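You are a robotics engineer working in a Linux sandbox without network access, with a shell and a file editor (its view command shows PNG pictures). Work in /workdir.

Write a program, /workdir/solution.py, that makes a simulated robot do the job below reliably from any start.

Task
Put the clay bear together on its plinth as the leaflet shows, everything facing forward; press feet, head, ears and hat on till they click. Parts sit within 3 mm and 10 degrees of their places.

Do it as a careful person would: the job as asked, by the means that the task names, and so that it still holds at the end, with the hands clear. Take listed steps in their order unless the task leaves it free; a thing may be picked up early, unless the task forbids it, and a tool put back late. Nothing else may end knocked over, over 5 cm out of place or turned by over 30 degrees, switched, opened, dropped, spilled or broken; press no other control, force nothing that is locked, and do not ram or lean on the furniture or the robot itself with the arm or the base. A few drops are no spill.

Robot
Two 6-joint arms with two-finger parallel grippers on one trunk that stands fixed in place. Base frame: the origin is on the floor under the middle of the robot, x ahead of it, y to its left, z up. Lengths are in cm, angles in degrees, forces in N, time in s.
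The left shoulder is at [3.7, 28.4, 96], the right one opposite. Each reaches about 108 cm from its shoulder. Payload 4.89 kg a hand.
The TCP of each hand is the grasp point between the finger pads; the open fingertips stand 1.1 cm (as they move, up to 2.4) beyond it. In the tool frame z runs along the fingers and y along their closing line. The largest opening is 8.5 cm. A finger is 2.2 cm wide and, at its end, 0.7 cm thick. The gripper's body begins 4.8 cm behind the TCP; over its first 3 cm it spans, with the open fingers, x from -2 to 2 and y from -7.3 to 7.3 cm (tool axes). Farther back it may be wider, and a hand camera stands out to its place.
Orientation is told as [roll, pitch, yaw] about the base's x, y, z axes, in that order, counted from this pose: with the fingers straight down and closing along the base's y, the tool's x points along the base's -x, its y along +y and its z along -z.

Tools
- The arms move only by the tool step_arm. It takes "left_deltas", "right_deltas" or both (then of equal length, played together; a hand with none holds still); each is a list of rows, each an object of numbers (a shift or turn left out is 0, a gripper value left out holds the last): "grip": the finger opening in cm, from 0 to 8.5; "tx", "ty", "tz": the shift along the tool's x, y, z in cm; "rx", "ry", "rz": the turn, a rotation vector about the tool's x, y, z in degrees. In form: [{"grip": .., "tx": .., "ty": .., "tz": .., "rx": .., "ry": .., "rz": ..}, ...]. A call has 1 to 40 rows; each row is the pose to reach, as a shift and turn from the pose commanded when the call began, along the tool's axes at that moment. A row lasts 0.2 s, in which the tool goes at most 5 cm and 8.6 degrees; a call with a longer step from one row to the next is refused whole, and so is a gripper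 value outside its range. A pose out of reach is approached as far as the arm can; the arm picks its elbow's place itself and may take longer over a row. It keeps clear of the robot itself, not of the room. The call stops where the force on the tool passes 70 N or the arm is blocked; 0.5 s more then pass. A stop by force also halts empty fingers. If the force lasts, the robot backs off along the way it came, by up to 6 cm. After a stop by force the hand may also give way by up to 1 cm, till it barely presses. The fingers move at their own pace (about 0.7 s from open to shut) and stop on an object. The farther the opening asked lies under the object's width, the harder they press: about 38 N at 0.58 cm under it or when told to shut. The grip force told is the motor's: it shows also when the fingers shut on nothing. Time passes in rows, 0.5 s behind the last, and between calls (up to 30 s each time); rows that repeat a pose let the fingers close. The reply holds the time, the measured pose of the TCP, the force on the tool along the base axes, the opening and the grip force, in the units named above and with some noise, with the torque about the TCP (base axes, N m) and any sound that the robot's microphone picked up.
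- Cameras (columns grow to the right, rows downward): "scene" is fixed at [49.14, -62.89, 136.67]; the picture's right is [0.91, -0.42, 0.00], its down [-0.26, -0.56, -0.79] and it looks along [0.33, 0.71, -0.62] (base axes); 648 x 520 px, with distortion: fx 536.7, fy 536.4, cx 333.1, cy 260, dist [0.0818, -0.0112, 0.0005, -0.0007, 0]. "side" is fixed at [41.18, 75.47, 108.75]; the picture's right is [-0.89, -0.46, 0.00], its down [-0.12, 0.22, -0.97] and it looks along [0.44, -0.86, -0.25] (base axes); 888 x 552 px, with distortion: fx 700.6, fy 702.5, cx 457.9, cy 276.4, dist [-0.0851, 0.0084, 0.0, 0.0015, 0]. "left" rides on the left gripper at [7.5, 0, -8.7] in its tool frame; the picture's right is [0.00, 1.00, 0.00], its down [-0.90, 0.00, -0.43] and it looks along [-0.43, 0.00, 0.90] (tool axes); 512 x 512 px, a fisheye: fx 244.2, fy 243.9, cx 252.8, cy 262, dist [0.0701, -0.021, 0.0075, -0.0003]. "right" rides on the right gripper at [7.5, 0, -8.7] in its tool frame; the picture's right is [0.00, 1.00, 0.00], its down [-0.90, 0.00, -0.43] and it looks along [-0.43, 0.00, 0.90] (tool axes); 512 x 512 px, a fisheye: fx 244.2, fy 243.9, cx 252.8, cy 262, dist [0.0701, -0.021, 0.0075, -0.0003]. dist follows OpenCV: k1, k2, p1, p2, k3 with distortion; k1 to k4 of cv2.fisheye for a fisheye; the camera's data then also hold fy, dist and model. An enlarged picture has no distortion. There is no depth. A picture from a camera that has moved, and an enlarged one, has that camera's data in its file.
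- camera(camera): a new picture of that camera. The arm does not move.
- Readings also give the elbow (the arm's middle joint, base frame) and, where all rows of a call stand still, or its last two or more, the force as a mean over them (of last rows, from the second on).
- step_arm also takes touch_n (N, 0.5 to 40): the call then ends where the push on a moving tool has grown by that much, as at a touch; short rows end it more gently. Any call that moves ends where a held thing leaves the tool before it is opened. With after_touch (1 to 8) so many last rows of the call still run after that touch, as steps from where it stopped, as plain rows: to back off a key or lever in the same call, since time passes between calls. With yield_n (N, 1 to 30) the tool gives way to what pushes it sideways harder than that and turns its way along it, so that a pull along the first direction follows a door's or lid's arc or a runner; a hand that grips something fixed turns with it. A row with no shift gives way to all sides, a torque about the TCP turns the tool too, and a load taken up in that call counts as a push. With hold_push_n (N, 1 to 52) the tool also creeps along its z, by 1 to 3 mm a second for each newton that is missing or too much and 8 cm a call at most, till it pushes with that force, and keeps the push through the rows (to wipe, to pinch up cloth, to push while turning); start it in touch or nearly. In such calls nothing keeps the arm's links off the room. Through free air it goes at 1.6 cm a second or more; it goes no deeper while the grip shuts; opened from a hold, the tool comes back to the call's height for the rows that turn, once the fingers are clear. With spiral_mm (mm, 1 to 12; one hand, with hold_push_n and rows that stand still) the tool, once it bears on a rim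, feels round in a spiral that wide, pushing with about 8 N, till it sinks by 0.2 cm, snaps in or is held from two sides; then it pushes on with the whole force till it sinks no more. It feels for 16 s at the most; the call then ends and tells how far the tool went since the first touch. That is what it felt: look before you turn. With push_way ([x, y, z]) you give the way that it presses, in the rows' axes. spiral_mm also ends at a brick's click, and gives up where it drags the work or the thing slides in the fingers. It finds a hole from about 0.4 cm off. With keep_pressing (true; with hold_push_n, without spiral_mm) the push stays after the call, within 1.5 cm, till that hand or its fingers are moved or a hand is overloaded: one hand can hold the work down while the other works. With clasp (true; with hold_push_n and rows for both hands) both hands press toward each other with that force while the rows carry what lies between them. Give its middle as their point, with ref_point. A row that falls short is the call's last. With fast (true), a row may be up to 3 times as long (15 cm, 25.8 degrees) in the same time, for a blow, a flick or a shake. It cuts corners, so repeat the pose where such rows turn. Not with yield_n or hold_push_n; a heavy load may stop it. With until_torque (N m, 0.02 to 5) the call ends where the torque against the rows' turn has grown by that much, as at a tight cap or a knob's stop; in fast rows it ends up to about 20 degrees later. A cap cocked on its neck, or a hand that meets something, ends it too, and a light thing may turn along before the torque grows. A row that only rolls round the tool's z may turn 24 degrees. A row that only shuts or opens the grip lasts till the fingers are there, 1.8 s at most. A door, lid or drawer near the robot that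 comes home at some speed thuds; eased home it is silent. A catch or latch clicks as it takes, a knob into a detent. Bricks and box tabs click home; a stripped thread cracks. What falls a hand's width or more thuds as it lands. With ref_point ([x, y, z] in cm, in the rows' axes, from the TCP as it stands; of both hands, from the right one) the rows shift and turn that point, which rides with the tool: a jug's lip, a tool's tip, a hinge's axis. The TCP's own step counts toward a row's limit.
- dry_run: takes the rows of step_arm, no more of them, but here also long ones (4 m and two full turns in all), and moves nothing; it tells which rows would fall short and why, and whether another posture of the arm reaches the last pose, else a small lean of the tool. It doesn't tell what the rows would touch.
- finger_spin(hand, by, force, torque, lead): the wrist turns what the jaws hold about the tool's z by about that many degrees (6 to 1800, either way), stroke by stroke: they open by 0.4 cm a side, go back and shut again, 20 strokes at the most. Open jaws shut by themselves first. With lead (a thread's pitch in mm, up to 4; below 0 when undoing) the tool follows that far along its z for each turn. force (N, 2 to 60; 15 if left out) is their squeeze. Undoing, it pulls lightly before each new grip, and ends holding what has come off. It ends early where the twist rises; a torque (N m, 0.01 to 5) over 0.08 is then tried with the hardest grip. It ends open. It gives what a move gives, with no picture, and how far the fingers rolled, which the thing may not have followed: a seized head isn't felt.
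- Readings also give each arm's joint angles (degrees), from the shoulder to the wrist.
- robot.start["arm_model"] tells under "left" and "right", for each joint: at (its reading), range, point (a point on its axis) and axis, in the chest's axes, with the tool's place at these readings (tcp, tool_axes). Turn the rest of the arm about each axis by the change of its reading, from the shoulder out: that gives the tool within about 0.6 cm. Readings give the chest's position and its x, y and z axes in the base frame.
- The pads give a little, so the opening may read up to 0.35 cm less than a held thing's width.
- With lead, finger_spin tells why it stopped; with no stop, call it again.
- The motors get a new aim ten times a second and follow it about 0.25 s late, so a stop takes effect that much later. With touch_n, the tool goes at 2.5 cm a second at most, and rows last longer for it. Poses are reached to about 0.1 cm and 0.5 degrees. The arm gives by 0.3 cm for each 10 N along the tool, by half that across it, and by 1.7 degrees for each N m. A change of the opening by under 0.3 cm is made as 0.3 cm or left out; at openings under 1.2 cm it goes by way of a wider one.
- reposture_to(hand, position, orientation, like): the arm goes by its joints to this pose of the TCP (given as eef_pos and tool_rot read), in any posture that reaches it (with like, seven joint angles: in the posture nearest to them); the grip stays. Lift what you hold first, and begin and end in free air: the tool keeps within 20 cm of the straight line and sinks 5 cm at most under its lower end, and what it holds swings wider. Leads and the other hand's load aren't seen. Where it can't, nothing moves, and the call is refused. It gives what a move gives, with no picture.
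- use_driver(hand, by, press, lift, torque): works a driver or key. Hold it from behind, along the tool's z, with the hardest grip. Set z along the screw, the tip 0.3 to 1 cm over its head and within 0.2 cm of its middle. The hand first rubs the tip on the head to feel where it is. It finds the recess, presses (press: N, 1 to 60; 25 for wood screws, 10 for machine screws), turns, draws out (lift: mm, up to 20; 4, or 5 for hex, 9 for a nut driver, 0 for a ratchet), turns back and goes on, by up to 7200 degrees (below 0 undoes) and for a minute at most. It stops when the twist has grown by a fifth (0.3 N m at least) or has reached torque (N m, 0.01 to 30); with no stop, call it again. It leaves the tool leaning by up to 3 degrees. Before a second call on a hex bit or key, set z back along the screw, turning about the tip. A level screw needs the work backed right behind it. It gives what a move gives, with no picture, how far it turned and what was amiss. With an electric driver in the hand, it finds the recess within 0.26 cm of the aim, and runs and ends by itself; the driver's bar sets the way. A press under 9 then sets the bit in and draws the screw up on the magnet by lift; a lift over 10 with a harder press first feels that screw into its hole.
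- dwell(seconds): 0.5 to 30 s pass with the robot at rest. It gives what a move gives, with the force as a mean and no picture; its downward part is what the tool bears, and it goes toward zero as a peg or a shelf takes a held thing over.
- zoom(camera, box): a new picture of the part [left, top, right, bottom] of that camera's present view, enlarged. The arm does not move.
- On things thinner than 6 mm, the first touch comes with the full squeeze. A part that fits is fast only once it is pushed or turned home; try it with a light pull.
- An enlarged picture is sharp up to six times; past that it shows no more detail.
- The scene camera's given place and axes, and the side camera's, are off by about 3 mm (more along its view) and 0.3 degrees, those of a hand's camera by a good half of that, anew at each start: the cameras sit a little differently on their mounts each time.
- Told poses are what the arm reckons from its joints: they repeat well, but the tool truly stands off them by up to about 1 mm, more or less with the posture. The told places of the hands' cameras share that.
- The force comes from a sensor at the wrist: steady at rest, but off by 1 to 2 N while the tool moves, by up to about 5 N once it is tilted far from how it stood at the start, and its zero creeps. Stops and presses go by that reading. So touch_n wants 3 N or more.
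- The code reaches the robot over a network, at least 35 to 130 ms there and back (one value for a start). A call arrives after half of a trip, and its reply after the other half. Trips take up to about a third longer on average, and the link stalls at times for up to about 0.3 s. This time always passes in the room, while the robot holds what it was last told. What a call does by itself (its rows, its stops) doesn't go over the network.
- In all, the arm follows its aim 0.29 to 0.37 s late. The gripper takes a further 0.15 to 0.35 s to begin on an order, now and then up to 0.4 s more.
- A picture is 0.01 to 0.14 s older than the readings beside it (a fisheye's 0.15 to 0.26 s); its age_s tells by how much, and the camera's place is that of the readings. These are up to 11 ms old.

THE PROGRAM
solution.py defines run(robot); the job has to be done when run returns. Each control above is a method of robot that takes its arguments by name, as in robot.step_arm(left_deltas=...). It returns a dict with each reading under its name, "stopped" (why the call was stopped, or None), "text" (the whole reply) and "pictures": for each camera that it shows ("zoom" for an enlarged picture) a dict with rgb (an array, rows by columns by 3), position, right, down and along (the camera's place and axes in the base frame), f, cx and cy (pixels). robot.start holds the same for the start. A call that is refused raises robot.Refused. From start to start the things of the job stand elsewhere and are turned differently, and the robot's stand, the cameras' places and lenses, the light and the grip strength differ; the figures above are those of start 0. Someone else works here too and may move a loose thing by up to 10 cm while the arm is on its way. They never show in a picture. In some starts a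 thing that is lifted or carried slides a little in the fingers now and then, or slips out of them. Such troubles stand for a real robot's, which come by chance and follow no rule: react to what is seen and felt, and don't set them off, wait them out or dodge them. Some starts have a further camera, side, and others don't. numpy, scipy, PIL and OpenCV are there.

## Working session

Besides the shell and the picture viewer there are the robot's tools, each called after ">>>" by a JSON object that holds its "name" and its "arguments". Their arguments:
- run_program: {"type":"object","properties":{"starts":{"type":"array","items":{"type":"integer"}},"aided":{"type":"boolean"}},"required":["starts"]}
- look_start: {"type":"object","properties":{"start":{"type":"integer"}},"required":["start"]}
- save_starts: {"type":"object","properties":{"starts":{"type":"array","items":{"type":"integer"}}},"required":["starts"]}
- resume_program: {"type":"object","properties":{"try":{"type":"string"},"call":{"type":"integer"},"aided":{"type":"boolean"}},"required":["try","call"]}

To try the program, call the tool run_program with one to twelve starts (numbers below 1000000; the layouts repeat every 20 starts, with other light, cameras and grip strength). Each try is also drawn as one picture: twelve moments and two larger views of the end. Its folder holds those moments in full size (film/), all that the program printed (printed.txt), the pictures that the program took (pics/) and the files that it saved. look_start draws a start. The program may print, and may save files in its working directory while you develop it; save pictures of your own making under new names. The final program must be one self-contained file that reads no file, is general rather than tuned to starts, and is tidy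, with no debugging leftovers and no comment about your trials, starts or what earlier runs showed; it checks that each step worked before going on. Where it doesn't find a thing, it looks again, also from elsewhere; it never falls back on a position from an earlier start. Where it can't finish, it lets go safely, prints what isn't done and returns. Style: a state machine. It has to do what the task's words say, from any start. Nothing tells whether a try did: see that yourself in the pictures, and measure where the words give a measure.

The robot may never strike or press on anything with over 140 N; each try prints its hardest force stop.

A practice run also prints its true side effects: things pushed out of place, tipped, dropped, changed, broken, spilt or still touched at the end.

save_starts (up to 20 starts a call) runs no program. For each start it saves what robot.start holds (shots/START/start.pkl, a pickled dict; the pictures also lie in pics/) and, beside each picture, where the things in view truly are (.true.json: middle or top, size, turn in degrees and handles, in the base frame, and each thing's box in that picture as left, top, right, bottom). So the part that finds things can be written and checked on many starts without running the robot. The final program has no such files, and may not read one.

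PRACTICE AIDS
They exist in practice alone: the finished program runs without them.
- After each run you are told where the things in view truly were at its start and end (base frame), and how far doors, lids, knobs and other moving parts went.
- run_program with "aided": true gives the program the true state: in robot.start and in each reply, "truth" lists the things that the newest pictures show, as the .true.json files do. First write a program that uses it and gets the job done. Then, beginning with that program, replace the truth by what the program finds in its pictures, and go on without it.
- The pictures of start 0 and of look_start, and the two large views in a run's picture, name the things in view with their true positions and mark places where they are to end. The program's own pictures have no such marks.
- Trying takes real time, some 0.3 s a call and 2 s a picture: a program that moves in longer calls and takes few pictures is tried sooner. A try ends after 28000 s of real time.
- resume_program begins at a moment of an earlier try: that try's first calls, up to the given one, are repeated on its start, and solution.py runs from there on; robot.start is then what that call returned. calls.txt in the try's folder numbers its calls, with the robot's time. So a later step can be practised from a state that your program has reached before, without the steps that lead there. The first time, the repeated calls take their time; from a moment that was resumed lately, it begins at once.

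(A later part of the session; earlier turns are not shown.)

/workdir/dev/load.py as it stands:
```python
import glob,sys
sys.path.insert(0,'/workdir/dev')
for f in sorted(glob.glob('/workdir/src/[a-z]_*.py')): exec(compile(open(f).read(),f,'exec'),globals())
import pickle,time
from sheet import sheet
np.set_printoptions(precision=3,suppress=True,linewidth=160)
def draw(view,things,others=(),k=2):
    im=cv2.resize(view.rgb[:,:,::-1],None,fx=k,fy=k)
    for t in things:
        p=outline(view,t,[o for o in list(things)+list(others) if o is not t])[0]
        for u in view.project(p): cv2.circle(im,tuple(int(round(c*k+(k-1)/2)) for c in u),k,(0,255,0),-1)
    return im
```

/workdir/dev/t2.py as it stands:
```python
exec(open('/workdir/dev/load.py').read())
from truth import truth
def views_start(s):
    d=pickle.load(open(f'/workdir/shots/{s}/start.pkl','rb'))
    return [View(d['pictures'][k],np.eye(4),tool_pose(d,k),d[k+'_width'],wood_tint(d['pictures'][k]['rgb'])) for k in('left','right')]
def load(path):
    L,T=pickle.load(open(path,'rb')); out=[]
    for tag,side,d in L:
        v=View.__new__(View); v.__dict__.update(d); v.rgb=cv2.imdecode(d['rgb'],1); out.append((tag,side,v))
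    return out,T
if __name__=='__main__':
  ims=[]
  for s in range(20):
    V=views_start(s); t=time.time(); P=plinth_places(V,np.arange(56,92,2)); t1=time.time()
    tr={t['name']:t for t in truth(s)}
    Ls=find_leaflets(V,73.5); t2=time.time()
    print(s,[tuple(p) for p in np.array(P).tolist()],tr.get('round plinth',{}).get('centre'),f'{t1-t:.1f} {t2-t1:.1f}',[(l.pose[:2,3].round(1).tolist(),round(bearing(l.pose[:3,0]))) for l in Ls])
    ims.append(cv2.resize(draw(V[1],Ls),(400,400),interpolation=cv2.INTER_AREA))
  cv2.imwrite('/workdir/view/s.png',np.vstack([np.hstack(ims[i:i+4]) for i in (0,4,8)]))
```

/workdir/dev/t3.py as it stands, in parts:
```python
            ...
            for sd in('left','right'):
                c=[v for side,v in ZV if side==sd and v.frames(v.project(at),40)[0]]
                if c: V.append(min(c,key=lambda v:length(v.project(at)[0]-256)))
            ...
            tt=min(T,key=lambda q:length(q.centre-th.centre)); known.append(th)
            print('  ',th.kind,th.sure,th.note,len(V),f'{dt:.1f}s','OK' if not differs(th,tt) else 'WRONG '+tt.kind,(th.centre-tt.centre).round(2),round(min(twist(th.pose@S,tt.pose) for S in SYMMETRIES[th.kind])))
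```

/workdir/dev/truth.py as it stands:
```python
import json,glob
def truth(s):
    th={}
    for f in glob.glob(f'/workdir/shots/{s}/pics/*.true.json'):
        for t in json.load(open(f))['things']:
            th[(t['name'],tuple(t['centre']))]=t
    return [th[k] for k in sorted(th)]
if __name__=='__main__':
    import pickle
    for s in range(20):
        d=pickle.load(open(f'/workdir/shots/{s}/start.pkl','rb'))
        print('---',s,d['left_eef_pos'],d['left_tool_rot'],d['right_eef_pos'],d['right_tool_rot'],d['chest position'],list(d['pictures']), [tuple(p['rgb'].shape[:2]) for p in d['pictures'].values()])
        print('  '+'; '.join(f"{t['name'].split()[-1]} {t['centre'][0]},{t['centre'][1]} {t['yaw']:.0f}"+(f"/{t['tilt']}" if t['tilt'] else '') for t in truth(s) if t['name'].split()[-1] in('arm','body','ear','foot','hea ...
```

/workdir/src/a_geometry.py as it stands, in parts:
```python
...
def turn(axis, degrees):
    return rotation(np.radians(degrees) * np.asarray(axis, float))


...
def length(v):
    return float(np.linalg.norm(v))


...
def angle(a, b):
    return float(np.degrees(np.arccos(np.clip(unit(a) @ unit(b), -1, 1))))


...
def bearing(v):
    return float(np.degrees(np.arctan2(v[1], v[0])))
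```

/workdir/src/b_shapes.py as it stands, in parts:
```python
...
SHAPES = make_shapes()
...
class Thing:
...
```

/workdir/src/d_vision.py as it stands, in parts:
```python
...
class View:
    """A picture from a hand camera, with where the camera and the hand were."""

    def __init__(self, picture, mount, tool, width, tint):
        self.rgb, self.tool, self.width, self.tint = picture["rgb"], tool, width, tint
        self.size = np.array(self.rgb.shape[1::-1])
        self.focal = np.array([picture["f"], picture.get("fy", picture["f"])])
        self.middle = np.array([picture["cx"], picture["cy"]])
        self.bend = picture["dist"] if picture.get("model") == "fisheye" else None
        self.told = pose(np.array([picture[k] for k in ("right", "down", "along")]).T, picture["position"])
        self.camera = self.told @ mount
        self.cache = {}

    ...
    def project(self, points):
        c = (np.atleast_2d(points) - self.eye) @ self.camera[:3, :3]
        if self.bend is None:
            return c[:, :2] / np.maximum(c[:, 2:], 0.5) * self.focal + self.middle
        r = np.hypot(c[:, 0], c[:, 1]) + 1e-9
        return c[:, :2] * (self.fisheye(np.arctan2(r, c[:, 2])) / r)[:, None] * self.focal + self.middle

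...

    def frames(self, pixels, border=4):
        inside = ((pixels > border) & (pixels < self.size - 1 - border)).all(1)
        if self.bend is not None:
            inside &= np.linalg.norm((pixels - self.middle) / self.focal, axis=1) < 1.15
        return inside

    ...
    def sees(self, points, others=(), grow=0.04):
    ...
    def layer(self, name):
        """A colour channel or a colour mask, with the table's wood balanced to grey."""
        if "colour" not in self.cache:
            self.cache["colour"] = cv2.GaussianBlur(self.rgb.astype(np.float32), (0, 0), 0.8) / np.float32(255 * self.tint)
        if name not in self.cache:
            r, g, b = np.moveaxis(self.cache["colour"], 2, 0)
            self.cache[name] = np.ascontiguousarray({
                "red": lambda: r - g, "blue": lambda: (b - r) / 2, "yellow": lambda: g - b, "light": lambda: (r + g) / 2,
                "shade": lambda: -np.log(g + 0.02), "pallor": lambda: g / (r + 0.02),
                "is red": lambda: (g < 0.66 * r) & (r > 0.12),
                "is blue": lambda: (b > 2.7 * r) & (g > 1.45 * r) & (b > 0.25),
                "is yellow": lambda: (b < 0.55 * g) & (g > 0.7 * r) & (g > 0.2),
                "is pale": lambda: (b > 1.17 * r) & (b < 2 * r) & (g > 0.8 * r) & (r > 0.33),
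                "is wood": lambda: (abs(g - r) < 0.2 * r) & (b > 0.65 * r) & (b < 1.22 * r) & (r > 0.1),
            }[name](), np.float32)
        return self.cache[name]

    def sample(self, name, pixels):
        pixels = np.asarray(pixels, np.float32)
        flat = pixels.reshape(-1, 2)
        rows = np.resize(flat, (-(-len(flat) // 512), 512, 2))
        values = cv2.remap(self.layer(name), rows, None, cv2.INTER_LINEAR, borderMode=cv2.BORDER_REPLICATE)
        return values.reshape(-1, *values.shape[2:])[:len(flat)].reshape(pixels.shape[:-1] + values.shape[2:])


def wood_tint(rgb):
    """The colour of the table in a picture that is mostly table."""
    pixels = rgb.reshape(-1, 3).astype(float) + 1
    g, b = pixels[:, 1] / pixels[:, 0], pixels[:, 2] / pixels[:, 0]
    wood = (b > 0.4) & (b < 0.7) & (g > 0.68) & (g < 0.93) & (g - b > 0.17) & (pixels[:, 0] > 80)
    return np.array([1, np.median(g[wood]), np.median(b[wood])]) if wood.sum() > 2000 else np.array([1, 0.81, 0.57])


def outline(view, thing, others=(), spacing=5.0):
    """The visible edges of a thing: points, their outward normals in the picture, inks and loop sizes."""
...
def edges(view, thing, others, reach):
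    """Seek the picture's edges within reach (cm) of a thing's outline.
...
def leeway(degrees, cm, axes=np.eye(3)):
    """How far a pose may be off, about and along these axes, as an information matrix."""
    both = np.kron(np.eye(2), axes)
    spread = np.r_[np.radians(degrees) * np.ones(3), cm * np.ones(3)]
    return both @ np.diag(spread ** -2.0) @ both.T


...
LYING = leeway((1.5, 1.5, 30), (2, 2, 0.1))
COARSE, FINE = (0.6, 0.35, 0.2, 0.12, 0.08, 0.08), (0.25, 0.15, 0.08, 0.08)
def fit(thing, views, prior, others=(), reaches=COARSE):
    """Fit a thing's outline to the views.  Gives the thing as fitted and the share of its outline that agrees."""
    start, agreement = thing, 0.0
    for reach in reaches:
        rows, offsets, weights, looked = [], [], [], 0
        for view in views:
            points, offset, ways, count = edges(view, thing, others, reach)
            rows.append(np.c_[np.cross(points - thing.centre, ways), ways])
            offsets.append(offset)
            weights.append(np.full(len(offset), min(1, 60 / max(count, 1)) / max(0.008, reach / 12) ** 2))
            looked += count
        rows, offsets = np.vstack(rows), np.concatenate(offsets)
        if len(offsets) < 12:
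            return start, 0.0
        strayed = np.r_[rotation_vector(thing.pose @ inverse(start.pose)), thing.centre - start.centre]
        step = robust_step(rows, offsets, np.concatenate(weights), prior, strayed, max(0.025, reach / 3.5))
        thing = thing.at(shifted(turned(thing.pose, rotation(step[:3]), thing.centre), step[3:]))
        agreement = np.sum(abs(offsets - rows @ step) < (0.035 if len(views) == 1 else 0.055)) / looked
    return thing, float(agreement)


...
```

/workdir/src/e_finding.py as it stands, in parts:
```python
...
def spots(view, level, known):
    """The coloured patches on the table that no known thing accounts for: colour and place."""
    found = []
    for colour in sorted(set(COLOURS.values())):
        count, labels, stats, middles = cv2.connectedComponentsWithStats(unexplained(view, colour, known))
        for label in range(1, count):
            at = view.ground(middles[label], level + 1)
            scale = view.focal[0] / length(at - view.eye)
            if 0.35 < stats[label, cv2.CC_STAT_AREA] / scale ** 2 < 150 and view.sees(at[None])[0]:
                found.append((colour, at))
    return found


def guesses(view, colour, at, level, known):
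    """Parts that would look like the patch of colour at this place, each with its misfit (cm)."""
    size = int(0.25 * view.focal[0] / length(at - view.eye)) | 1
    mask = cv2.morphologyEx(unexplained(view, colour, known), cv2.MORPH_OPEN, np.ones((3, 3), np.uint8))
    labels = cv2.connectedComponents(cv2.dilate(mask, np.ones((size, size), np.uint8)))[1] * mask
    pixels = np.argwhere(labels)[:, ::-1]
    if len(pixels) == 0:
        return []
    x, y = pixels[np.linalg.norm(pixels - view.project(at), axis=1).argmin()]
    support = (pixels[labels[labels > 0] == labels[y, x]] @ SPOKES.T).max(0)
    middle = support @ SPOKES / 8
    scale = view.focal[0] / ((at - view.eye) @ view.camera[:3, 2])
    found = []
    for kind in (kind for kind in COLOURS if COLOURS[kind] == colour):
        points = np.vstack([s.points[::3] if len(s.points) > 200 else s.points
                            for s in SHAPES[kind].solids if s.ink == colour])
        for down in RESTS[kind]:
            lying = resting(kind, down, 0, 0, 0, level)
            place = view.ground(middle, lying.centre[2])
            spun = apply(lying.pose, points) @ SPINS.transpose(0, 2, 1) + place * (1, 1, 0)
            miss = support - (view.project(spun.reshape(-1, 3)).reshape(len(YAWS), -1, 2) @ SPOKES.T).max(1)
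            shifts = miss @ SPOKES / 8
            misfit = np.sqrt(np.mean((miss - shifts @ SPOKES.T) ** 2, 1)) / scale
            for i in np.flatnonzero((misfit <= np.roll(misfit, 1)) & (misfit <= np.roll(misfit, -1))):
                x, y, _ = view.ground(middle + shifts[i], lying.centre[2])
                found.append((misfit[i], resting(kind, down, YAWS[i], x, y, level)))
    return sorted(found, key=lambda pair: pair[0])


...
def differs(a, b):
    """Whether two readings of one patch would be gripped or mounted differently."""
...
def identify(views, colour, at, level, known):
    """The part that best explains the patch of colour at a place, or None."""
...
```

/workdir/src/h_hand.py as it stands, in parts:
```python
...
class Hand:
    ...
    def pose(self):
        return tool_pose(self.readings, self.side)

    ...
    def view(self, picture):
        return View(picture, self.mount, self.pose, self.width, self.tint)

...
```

View /workdir/view/s.png

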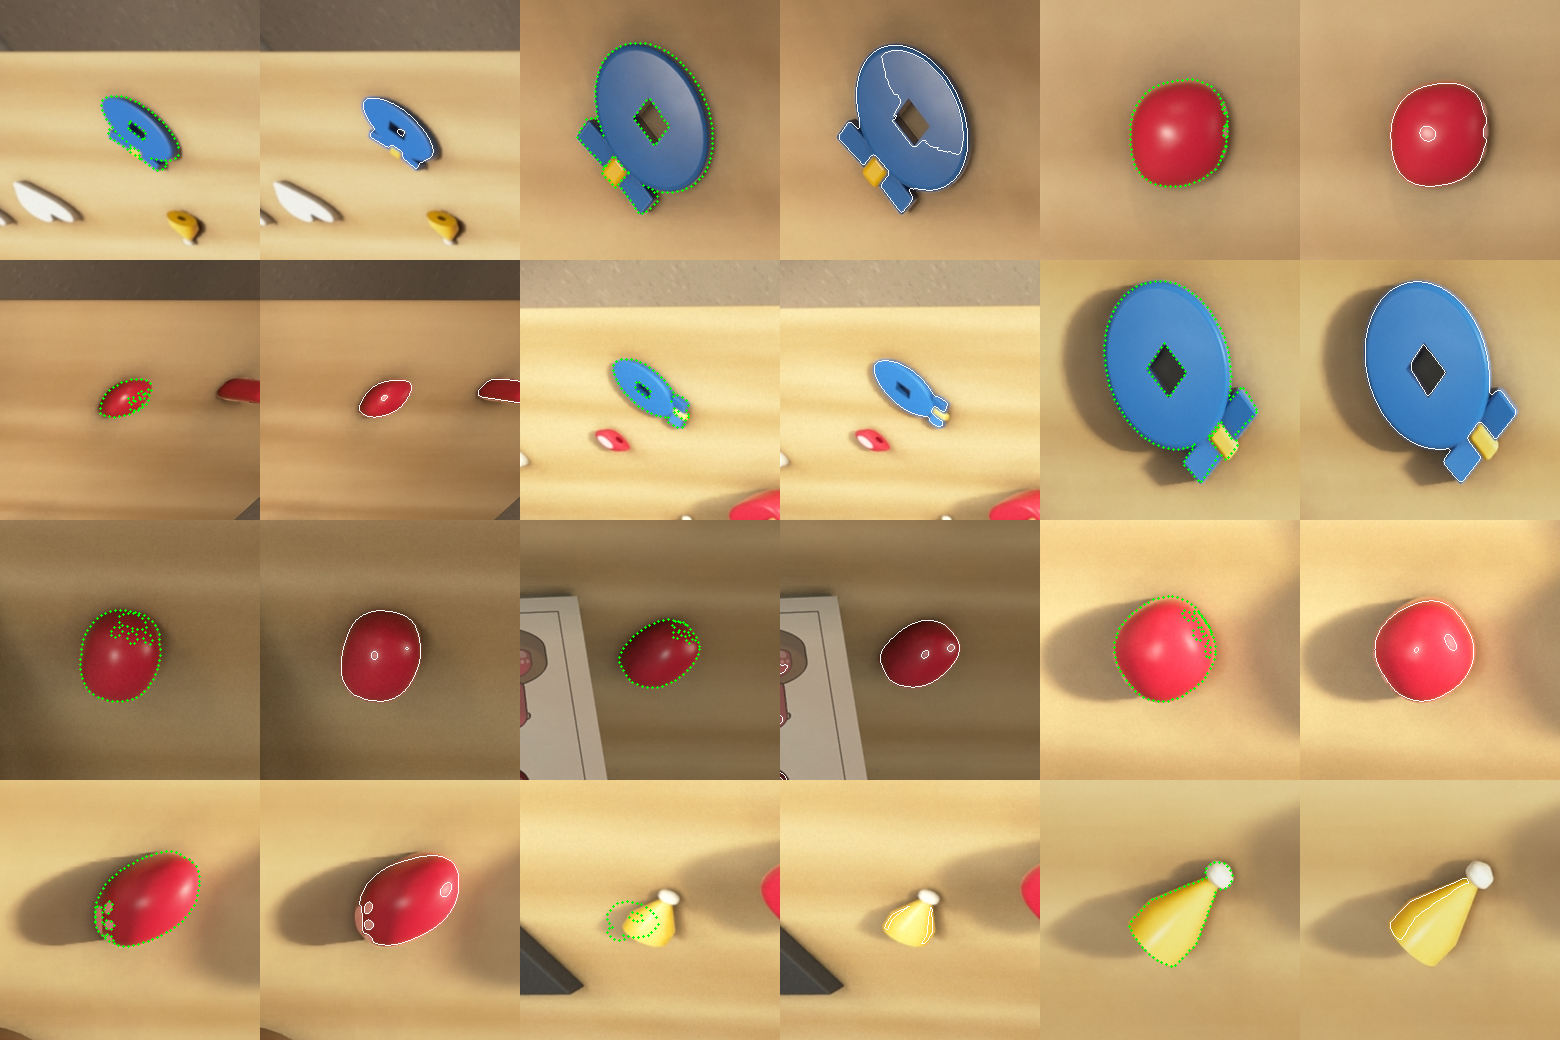

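```bash
cd /workdir && cat > dev/t5.py <<'EOF'
__name__='x'
exec(open('/workdir/dev/t2.py').read())
def stats(v,T,tag):
    v.tint=wood_tint(v.rgb); v.cache={}; v.layer('red'); r,g,b=np.moveaxis(v.cache['colour'],2,0)
    out=[]
    pl=[t for t in T if 'plinth' in t['name']]
    if not pl: return
    p=np.array(pl[0]['centre']); G=np.array([(x,y,73.5) for x in np.arange(p[0]-18,p[0]+8,.3) for y in np.arange(p[1]-38,p[1]+35,.3)])
    for t in T: G=G[np.linalg.norm(G[:,:2]-t['centre'][:2],axis=1)>(12 if 'plinth' in t['name'] else 8 if t['name'].split()[-1] in('head','body','pad') else 5)]
    G=G[v.sees(G,grow=.5)]; c=v.sample('colour',v.project(G))
    idx=lambda c:(c[:,1]-c[:,2])/c[:,0]
    s=f"{tag} tint {v.tint.round(2)} wood y99.9={np.percentile(idx(c),99.9):.2f} g/r.1={np.percentile(c[:,1]/c[:,0],.1):.2f} b/r {np.percentile(c[:,2]/c[:,0],[.1,99.9]).round(2)}"
    for t in T:
        k=t['name'].split()[-1]
        if k=='hat' and v.sees(np.array([t['centre']]))[0]:
            P=np.array(t['centre'])+np.random.uniform(-1.5,1.5,(3000,3))*(1,1,0); c=v.sample('colour',v.project(P)); s+=f" hat {np.percentile(idx(c),[75,85,95]).round(2)}"
    print(s)
for s in range(20):
    for v in views_start(s)[1:]: stats(v,truth(s),s)
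for s in (3,4,6,8,9):
    L,T=load(f'/workdir/runs/007_start{s}/data.pkl')
    for tag,side,v in L:
        if tag=='survey': stats(v,T,f'S{s}')
EOF
python3 dev/t5.py
```

```text
0 tint [1.   0.79 0.56] wood y99.9=0.06 g/r.1=0.73 b/r [0.82 1.11] hat [0.46 0.64 0.8 ]
1 tint [1.   0.82 0.58] wood y99.9=0.08 g/r.1=0.93 b/r [0.86 1.35] hat [0.13 0.22 0.37]
3 tint [1.   0.82 0.61] wood y99.9=0.16 g/r.1=0.90 b/r [0.75 1.19] hat [0.42 0.47 0.68]
4 tint [1.   0.82 0.58] wood y99.9=0.06 g/r.1=0.93 b/r [0.9  1.19] hat [0.62 0.73 0.77]
5 tint [1.   0.79 0.57] wood y99.9=0.08 g/r.1=0.94 b/r [0.87 1.07] hat [0.67 0.74 0.79]
6 tint [1.   0.8  0.56] wood y99.9=0.06 g/r.1=0.44 b/r [0.6  1.14] hat [0.38 0.41 0.46]
8 tint [1.   0.85 0.64] wood y99.9=0.14 g/r.1=0.93 b/r [0.8  1.29] hat [0.37 0.47 0.61]
9 tint [1.   0.85 0.58] wood y99.9=0.08 g/r.1=0.37 b/r [0.55 1.14] hat [0.28 0.38 0.47]
10 tint [1.   0.76 0.52] wood y99.9=0.08 g/r.1=0.87 b/r [0.85 1.07] hat [0.38 0.45 0.51]
11 tint [1.   0.82 0.58] wood y99.9=0.07 g/r.1=0.85 b/r [0.88 1.19] hat [0.47 0.54 0.65]
12 tint [1.   0.77 0.55] wood y99.9=0.14 g/r.1=0.69 b/r [0.67 1.34] hat [0.51 0.6  0.68]
13 tint [1.   0.88 0.65] wood y99.9=0.05 g/r.1=0.53 b/r [0.68 1.14] hat [0.55 0.62 0.7 ]
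14 tint [1.   0.81 0.57] wood y99.9=0.07 g/r.1=0.95 b/r [0.88 1.16] hat [0.31 0.43 0.59]
15 tint [1.   0.83 0.59] wood y99.9=0.07 g/r.1=0.96 b/r [0.9  1.25] hat [0.49 0.64 0.76]
16 tint [1.   0.84 0.61] wood y99.9=0.07 g/r.1=0.94 b/r [0.86 1.23] hat [0.44 0.64 0.77]
17 tint [1.   0.85 0.62] wood y99.9=0.08 g/r.1=0.91 b/r [0.84 1.22] hat [0.27 0.33 0.4 ]
19 tint [1.   0.77 0.52] wood y99.9=0.07 g/r.1=0.41 b/r [0.64 1.29] hat [0.47 0.54 0.71]
S3 tint [1.   0.84 0.61] wood y99.9=0.11 g/r.1=0.75 b/r [0.79 1.36] hat [0.32 0.42 0.61]
S3 tint [1.   0.81 0.55] wood y99.9=0.09 g/r.1=0.81 b/r [0.8  1.19] hat [0.52 0.58 0.74]
S4 tint [1.   0.84 0.61] wood y99.9=0.06 g/r.1=0.95 b/r [0.89 1.12] hat [0.32 0.36 0.43]
S4 tint [1.   0.82 0.58] wood y99.9=0.06 g/r.1=0.96 b/r [0.91 1.15] hat [0.6  0.68 0.72]
S6 tint [1.   0.88 0.65] wood y99.9=0.07 g/r.1=0.95 b/r [0.9  1.15] hat [0.35 0.44 0.53]
S6 tint [1.   0.8  0.56] wood y99.9=0.06 g/r.1=0.73 b/r [0.82 1.17] hat [0.41 0.44 0.49]
S8 tint [1.   0.83 0.62] wood y99.9=0.15 g/r.1=0.50 b/r [0.72 1.36] hat [0.47 0.62 0.79]
S8 tint [1.   0.85 0.61] wood y99.9=0.10 g/r.1=0.90 b/r [0.84 1.19] hat [0.55 0.65 0.73]
S9 tint [1.   0.85 0.58] wood y99.9=0.10 g/r.1=0.59 b/r [0.67 1.21] hat [0.13 0.17 0.21]
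S9 tint [1.   0.84 0.57] wood y99.9=0.08 g/r.1=0.36 b/r [0.55 1.15] hat [0.22 0.31 0.43]
```

```bash
cd /workdir && python3 - <<'EOF'
p='/workdir/src/d_vision.py'; s=open(p).read()
s=s.replace('''    def __init__(self, picture, mount, tool, width, tint):
        self.rgb, self.tool, self.width, self.tint = picture["rgb"], tool, width, tint''','''    def __init__(self, picture, mount, tool, width):
        self.rgb, self.tool, self.width = picture["rgb"], tool, width''')
s=s.replace('''            self.cache["colour"] = cv2.GaussianBlur(self.rgb.astype(np.float32), (0, 0), 0.8) / np.float32(255 * self.tint)''',
'''            smooth = cv2.GaussianBlur(self.rgb.astype(np.float32), (0, 0), 0.8)
            self.cache["colour"] = smooth / np.float32(255 * wood_tint(smooth[::2, ::2]))''')
s=s.replace('''"is blue": lambda: (b > 2.7 * r) & (g > 1.45 * r) & (b > 0.25),''','''"is blue": lambda: (b > 2.15 * r) & (g > 1.3 * r) & (b > 0.3),''')
s=s.replace('''"is yellow": lambda: (b < 0.55 * g) & (g > 0.7 * r) & (g > 0.2),''','''"is yellow": lambda: (g - b > 0.135 * r) & (g > 0.78 * r) & (g > 0.25),''')
s=s.replace('''    def frames(self, pixels, border=4):''','''    def scale(self, point):
        """Pixels a cm at this point, in the direction that is shown coarsest."""
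        return self.focal[0] / (length(point - self.eye) if self.bend is not None else
                                max((point - self.eye) @ self.camera[:3, 2], 1))

    def frames(self, pixels, border=4):''')
s=s.replace('''        agreement = np.sum(abs(offsets - rows @ step) < (0.035 if len(views) == 1 else 0.055)) / looked''',
'''        agreement = np.sum(abs(offsets - rows @ step) < tolerance) / looked''')
s=s.replace('''    start, agreement = thing, 0.0
''','''    start, agreement = thing, 0.0
    tolerance = max(0.04, 1.7 / min(view.scale(thing.centre) for view in views)) + 0.02 * (len(views) > 1)
''')
s=s.replace("max(0.025, reach / 3.5))\n        thing =","max(0.6 * tolerance, reach / 3.5))\n        thing =")
open(p,'w').write(s)
p='/workdir/src/e_finding.py'; s=open(p).read()
s=s.replace("            scale = view.focal[0] / length(at - view.eye)\n","")
s=s.replace("cv2.CC_STAT_AREA] / scale ** 2","cv2.CC_STAT_AREA] / view.scale(at) ** 2")
s=s.replace("size = int(0.25 * view.focal[0] / length(at - view.eye)) | 1","size = int(0.25 * view.scale(at)) | 1")
s=s.replace("    scale = view.focal[0] / ((at - view.eye) @ view.camera[:3, 2])\n","")
s=s.replace("** 2, 1)) / scale","** 2, 1)) / view.scale(at)")
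open(p,'w').write(s)
p='/workdir/dev/t2.py'; s=open(p).read()
s=s.replace(",wood_tint(d['pictures'][k]['rgb']))",")")
open(p,'w').write(s)
p='/workdir/dev/t3.py'; s=open(p).read()
s=s.replace("v.frames(v.project(at),40)[0]]","v.frames(v.project(at),40)[0] and angle(at-v.eye,v.camera[:3,2])<52]")
s=s.replace("th.note,","np.array(th.note),")
s=s.replace("            print('  ',th.kind","            if not th.sure or differs(th,tt) and th.kind!='hat': print('  ',th.kind")
open(p,'w').write(s)
EOF
python3 dev/t3.py
```

```text
start 3 [72.134  0.964 72.877] [np.int64(0), np.int64(178), np.int64(92), np.int64(190)] [([85.5, 6.0], -89), ([91.9, -70.9], -91)]
   collar False [0.45 0.   1.  ] 1 0.0s OK [ 0.14  0.   -0.21] 2
   foot False [0.45 0.35 4.  ] 1 0.1s OK [ 0.15  0.31 -0.24] 3
   none yellow [67.446  5.681 74.5  ] 0
   none yellow [75.987 -1.234 74.5  ] 0
   none yellow [75.685  3.029 74.5  ] 0
start 4 [71.377 -4.156 73.759] [np.int64(0), np.int64(182), np.int64(264)] [([90.8, -8.0], -96), ([91.2, -75.1], -90)]
   foot False [ 0.56  0.5  19.  ] 2 0.3s WRONG foot [-0.15 -0.04 -0.16] 180
   none red [108.004  14.371  74.5  ] 0
   none red [108.433  22.209  74.5  ] 0
   none yellow [75.911 -1.486 74.5  ] 1
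start 6 [76.679 -4.376 73.659] [np.int64(0), np.int64(182), np.int64(264)] [([97.5, -6.0], -100), ([96.5, -75.3], -90)]
   foot False [0.48 0.44 8.  ] 2 0.2s OK [ 0.08 -0.47 -0.3 ] 2
   none yellow [80.644 -2.1   74.5  ] 0
   none yellow [ 80.45  -33.433  74.5  ] 2
start 8 [76.807 -9.124 73.679] [np.int64(0), np.int64(180), np.int64(88)] [([96.1, -10.8], -87), ([96.8, -79.8], -88)]
   body True [0.68 0.46 4.  ] 1 0.1s WRONG body [ 0.2  -0.11 -0.08] 179
   foot False [0.4  0.22 8.  ] 2 0.1s OK [ 0.39  0.04 -0.11] 5
   none yellow [67.276 28.92  74.5  ] 0
   none yellow [72.558 -5.476 74.5  ] 0
   none yellow [71.251 25.035 74.5  ] 0
   none yellow [71.227 30.249 74.5  ] 0
   none yellow [75.165 22.094 74.5  ] 0
   none yellow [ 80.791 -11.682  74.5  ] 2
   none yellow [104.374  12.464  74.5  ] 2
   none yellow [107.216  12.837  74.5  ] 2
   none yellow [110.379  12.58   74.5  ] 2
   none yellow [113.703  14.337  74.5  ] 2
   none yellow [118.631  14.835  74.5  ] 1
   none yellow [80.595 -6.68  74.5  ] 2
start 9 [66.258  1.12  74.278] [np.int64(0), np.int64(348), np.int64(34), np.int64(336)] [([77.1, -8.2], -86), ([113.9, 19.4], -91)]
   body True [0.74 0.38 5.  ] 1 0.1s WRONG body [ 0.03 -0.22 -0.13] 180
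   foot False [0.5  0.41 8.  ] 2 0.2s OK [ 0.13 -0.35 -0.17] 2
   foot False [ 0.49  0.36 19.  ] 2 0.3s OK [-0.03  0.83  0.06] 2
   none yellow [60.485  1.076 74.5  ] 2
   none yellow [62.906  5.306 74.5  ] 0
   none yellow [ 64.618 -29.246  74.5  ] 2
   none yellow [70.654 -2.148 74.5  ] 0
   none yellow [69.01   0.462 74.5  ] 0
   none red [54.251 -2.275 74.5  ] 2
   none red [55.068  7.657 74.5  ] 2
   none red [54.694 28.55  74.5  ] 1
   none red [60.203 37.889 74.5  ] 1
   arm True [ 0.53  0.07 10.  ] 2 0.1s WRONG arm [-0.    1.11 -0.07] 2
   none yellow [60.178  1.346 74.5  ] 2
   none yellow [70.304  3.78  74.5  ] 0
```

```bash
cd /workdir && cat > dev/t4.py <<'EOF'
__name__='x'
exec(open('/workdir/dev/t2.py').read())
ims=[]
for s,colour,at in((8,'red',(60.5,6.9,75.5)),(9,'red',(55.1,21.4,75.5)),(3,'red',(55.7,18.8,74.5)),(4,'red',(69,16.4,74.5))):
    at=np.array(at); L,T=load(f'/workdir/runs/007_start{s}/data.pkl'); ZV=[(side,v) for tag,side,v in L if tag=='zoom']
    c=[v for side,v in ZV if side=='left' and v.frames(v.project(at),40)[0]]; v=min(c,key=lambda v:length(v.project(at)[0]-256))
    th=identify([v],colour,at,73.5,[]); print(th.kind,th.note,bearing(th.pose[:3,0]))
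    k=130 if th.kind=='body' else 65
    u=v.project(th.centre)[0].astype(int).clip(k,511-k); im=cv2.resize(v.rgb[u[1]-k:u[1]+k,u[0]-k:u[0]+k,::-1],(400,400))
    for p in v.project(outline(v,th)[0]): cv2.circle(im,tuple(((p-u+k+.5)*200/k).astype(int)),1,(0,255,0),-1)
    ims.append(im)
for s in (4,9):
    L,T=load(f'/workdir/runs/007_start{s}/data.pkl')
    for tag,side,v in L:
        if tag=='survey':
            m=np.dstack([v.layer('is pale'),v.layer('is wood'),v.layer('is red')])*255
            ims+=[cv2.resize(v.rgb[:,:,::-1],(400,400)),cv2.resize(m.astype(np.uint8),(400,400))]
cv2.imwrite('/workdir/view/s.png',np.vstack([np.hstack(ims[i:i+4]) for i in range(0,12,4)]))
EOF
python3 dev/t4.py
```

```text
body (np.float64(0.68), np.float64(0.46), 4) 83.39061777064394
body (np.float64(0.74), np.float64(0.38), 5) 27.237953307591585
foot (np.float64(0.45), np.float64(0.35), 4) -172.98489804755025
foot (np.float64(0.85), np.float64(0.75), 11) -128.86951422972572
```

View /workdir/view/s.png

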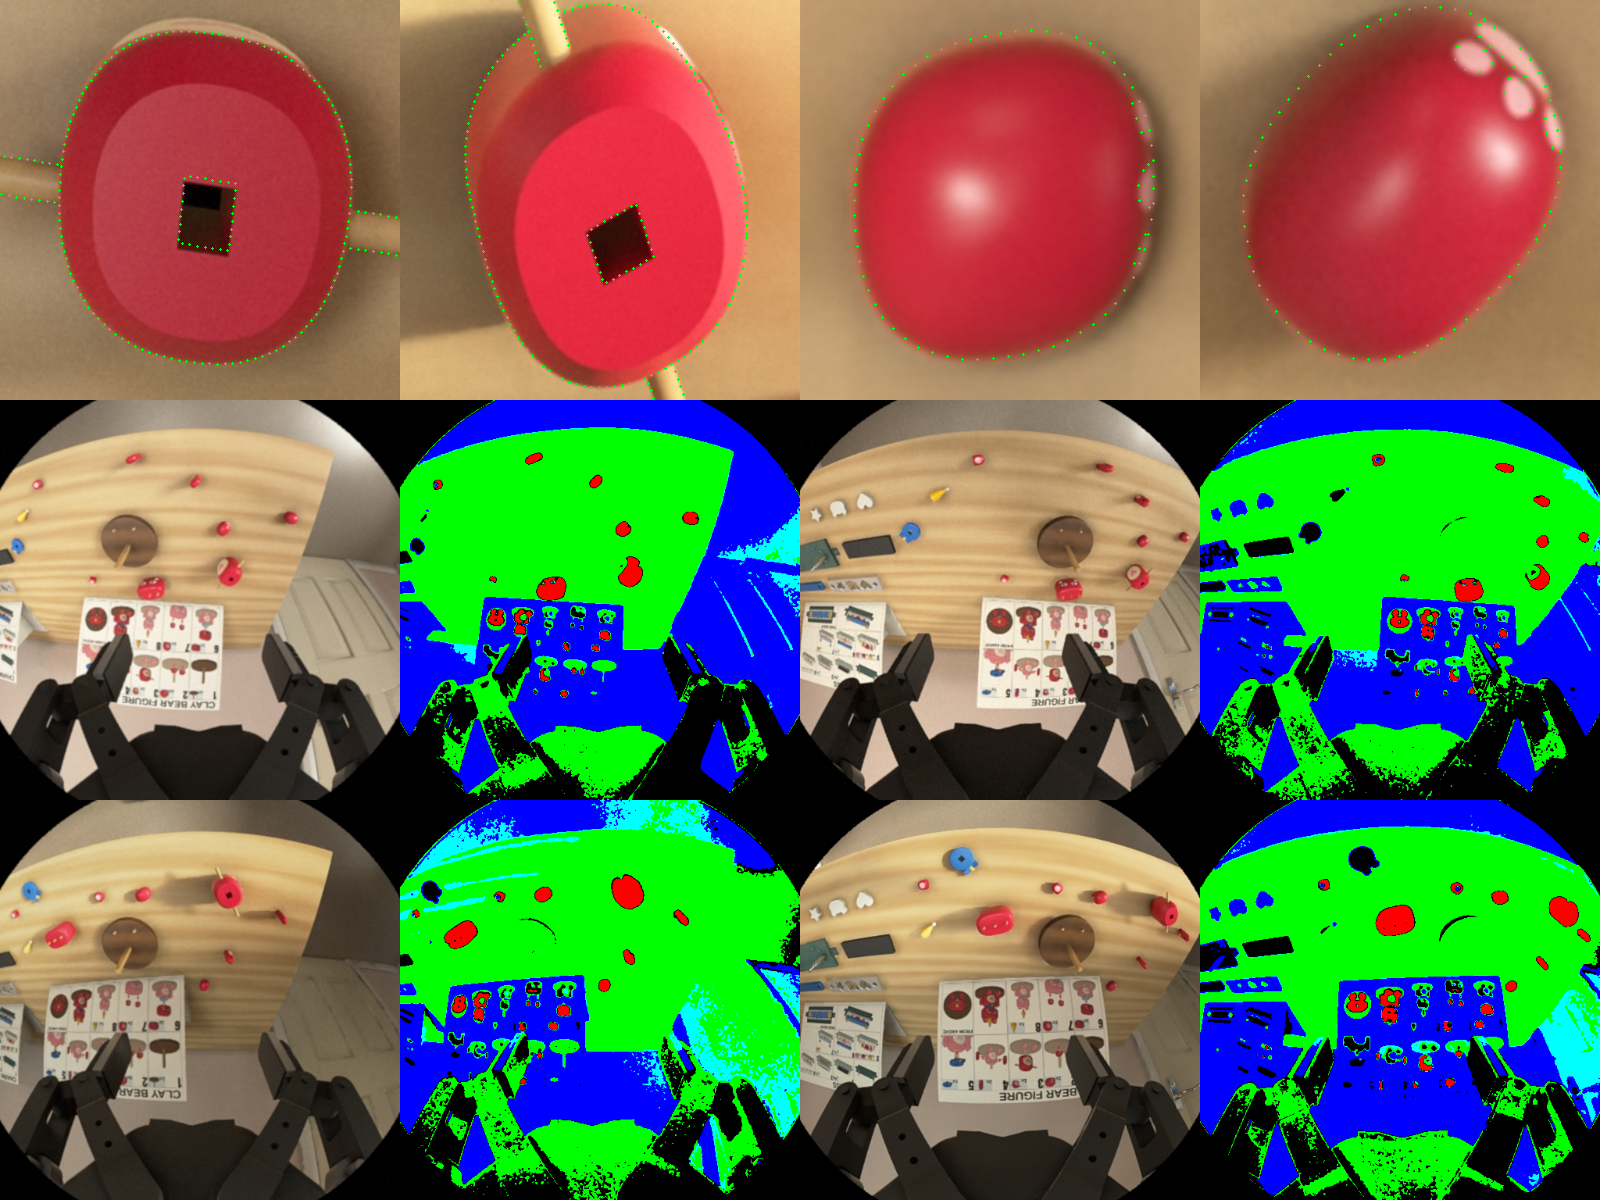

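```bash
cd /workdir && cat > dev/t6.py <<'EOF'
__name__='x'
exec(open('/workdir/dev/t2.py').read())
def true_thing(t):
    k=t['name'].split()[-1]
    R=turn(Z,t['yaw']+180)@turn(X,-90) if k=='ear' else turn(Z,t['yaw'])
    return Thing(k,pose(R,np.array(t['centre'])-R@SHAPES[k].centre))
cases=[]
for s in (3,4,6,8,9):
    L,T=load(f'/workdir/runs/007_start{s}/data.pkl'); T=[true_thing(t) for t in T if t['name'].split()[-1] in('foot','ear','arm','head','body')]
    for th in T:
        for tag,side,v in L:
            if tag=='zoom' and v.frames(v.project(th.centre),90)[0] and v.scale(th.centre)>20:
                cases.append(('far',v,fit(th,[v],LYING)[0]))
for tag,d,th in pickle.load(open('/workdir/runs/006_start0/views.pkl','rb')):
    if tag in('pre','held'):
        v=View.__new__(View); v.__dict__.update(d); cases.append(('near',v,Thing(*th[0])))
for k in (None,1.0,.5,.25,.1,0.02):
    res={}
    for tag,v,th in cases:
        v.cache={}; v.layer('light'); r,g,b=np.moveaxis(v.cache['colour'],2,0)
        if k is not None: v.cache['red']=np.ascontiguousarray((r-g)/(r+g+k)*(1+k))
        f,a=fit(th,[v],leeway(1.5,(.5,.5,.1)),reaches=FINE); p,o,w,n=edges(v,f,(),.12)
        res.setdefault((tag,th.kind),[]).append((a,np.median(o),np.median(abs(o-np.median(o)))*1.48)); v.cache={}
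    print(k,' | '.join(f"{t[0]}{kd} {np.mean(x,0)[0]:.2f} {np.mean(x,0)[1]:+.3f} {np.mean(x,0)[2]:.3f}" for (t,kd),x in sorted(res.items())))
EOF
python3 dev/t6.py
```

```text
None farm 0.65 -0.001 0.005 | fbody 0.52 -0.000 0.010 | fear 0.60 -0.000 0.008 | ffoot 0.61 -0.001 0.005 | fhead 0.72 +0.001 0.006 | narm 0.74 -0.001 0.004 | nbody 0.59 +0.000 0.008 | nfoot 0.77 +0.000 0.005
1.0 farm 0.53 -0.001 0.007 | fbody 0.48 -0.001 0.009 | fear 0.52 -0.000 0.010 | ffoot 0.55 -0.001 0.006 | fhead 0.64 +0.001 0.007 | narm 0.70 -0.000 0.005 | nbody 0.52 +0.001 0.008 | nfoot 0.75 +0.001 0.006
0.5 farm 0.53 -0.001 0.007 | fbody 0.47 -0.001 0.011 | fear 0.49 -0.001 0.010 | ffoot 0.54 -0.001 0.006 | fhead 0.63 +0.000 0.007 | narm 0.69 +0.000 0.005 | nbody 0.56 +0.001 0.008 | nfoot 0.72 +0.001 0.006
0.25 farm 0.50 -0.001 0.008 | fbody 0.44 -0.001 0.010 | fear 0.49 -0.001 0.009 | ffoot 0.52 -0.002 0.007 | fhead 0.62 -0.000 0.008 | narm 0.69 -0.000 0.005 | nbody 0.55 +0.001 0.008 | nfoot 0.71 +0.002 0.007
0.1 farm 0.46 -0.001 0.008 | fbody 0.46 -0.001 0.010 | fear 0.49 -0.001 0.010 | ffoot 0.50 -0.002 0.007 | fhead 0.61 -0.000 0.008 | narm 0.68 -0.001 0.005 | nbody 0.51 +0.001 0.008 | nfoot 0.70 +0.002 0.007
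0.02 farm 0.47 -0.001 0.008 | fbody 0.45 -0.001 0.011 | fear 0.46 -0.002 0.011 | ffoot 0.49 -0.002 0.007 | fhead 0.61 -0.000 0.008 | narm 0.68 -0.001 0.006 | nbody 0.53 +0.002 0.007 | nfoot 0.71 +0.002 0.007
```

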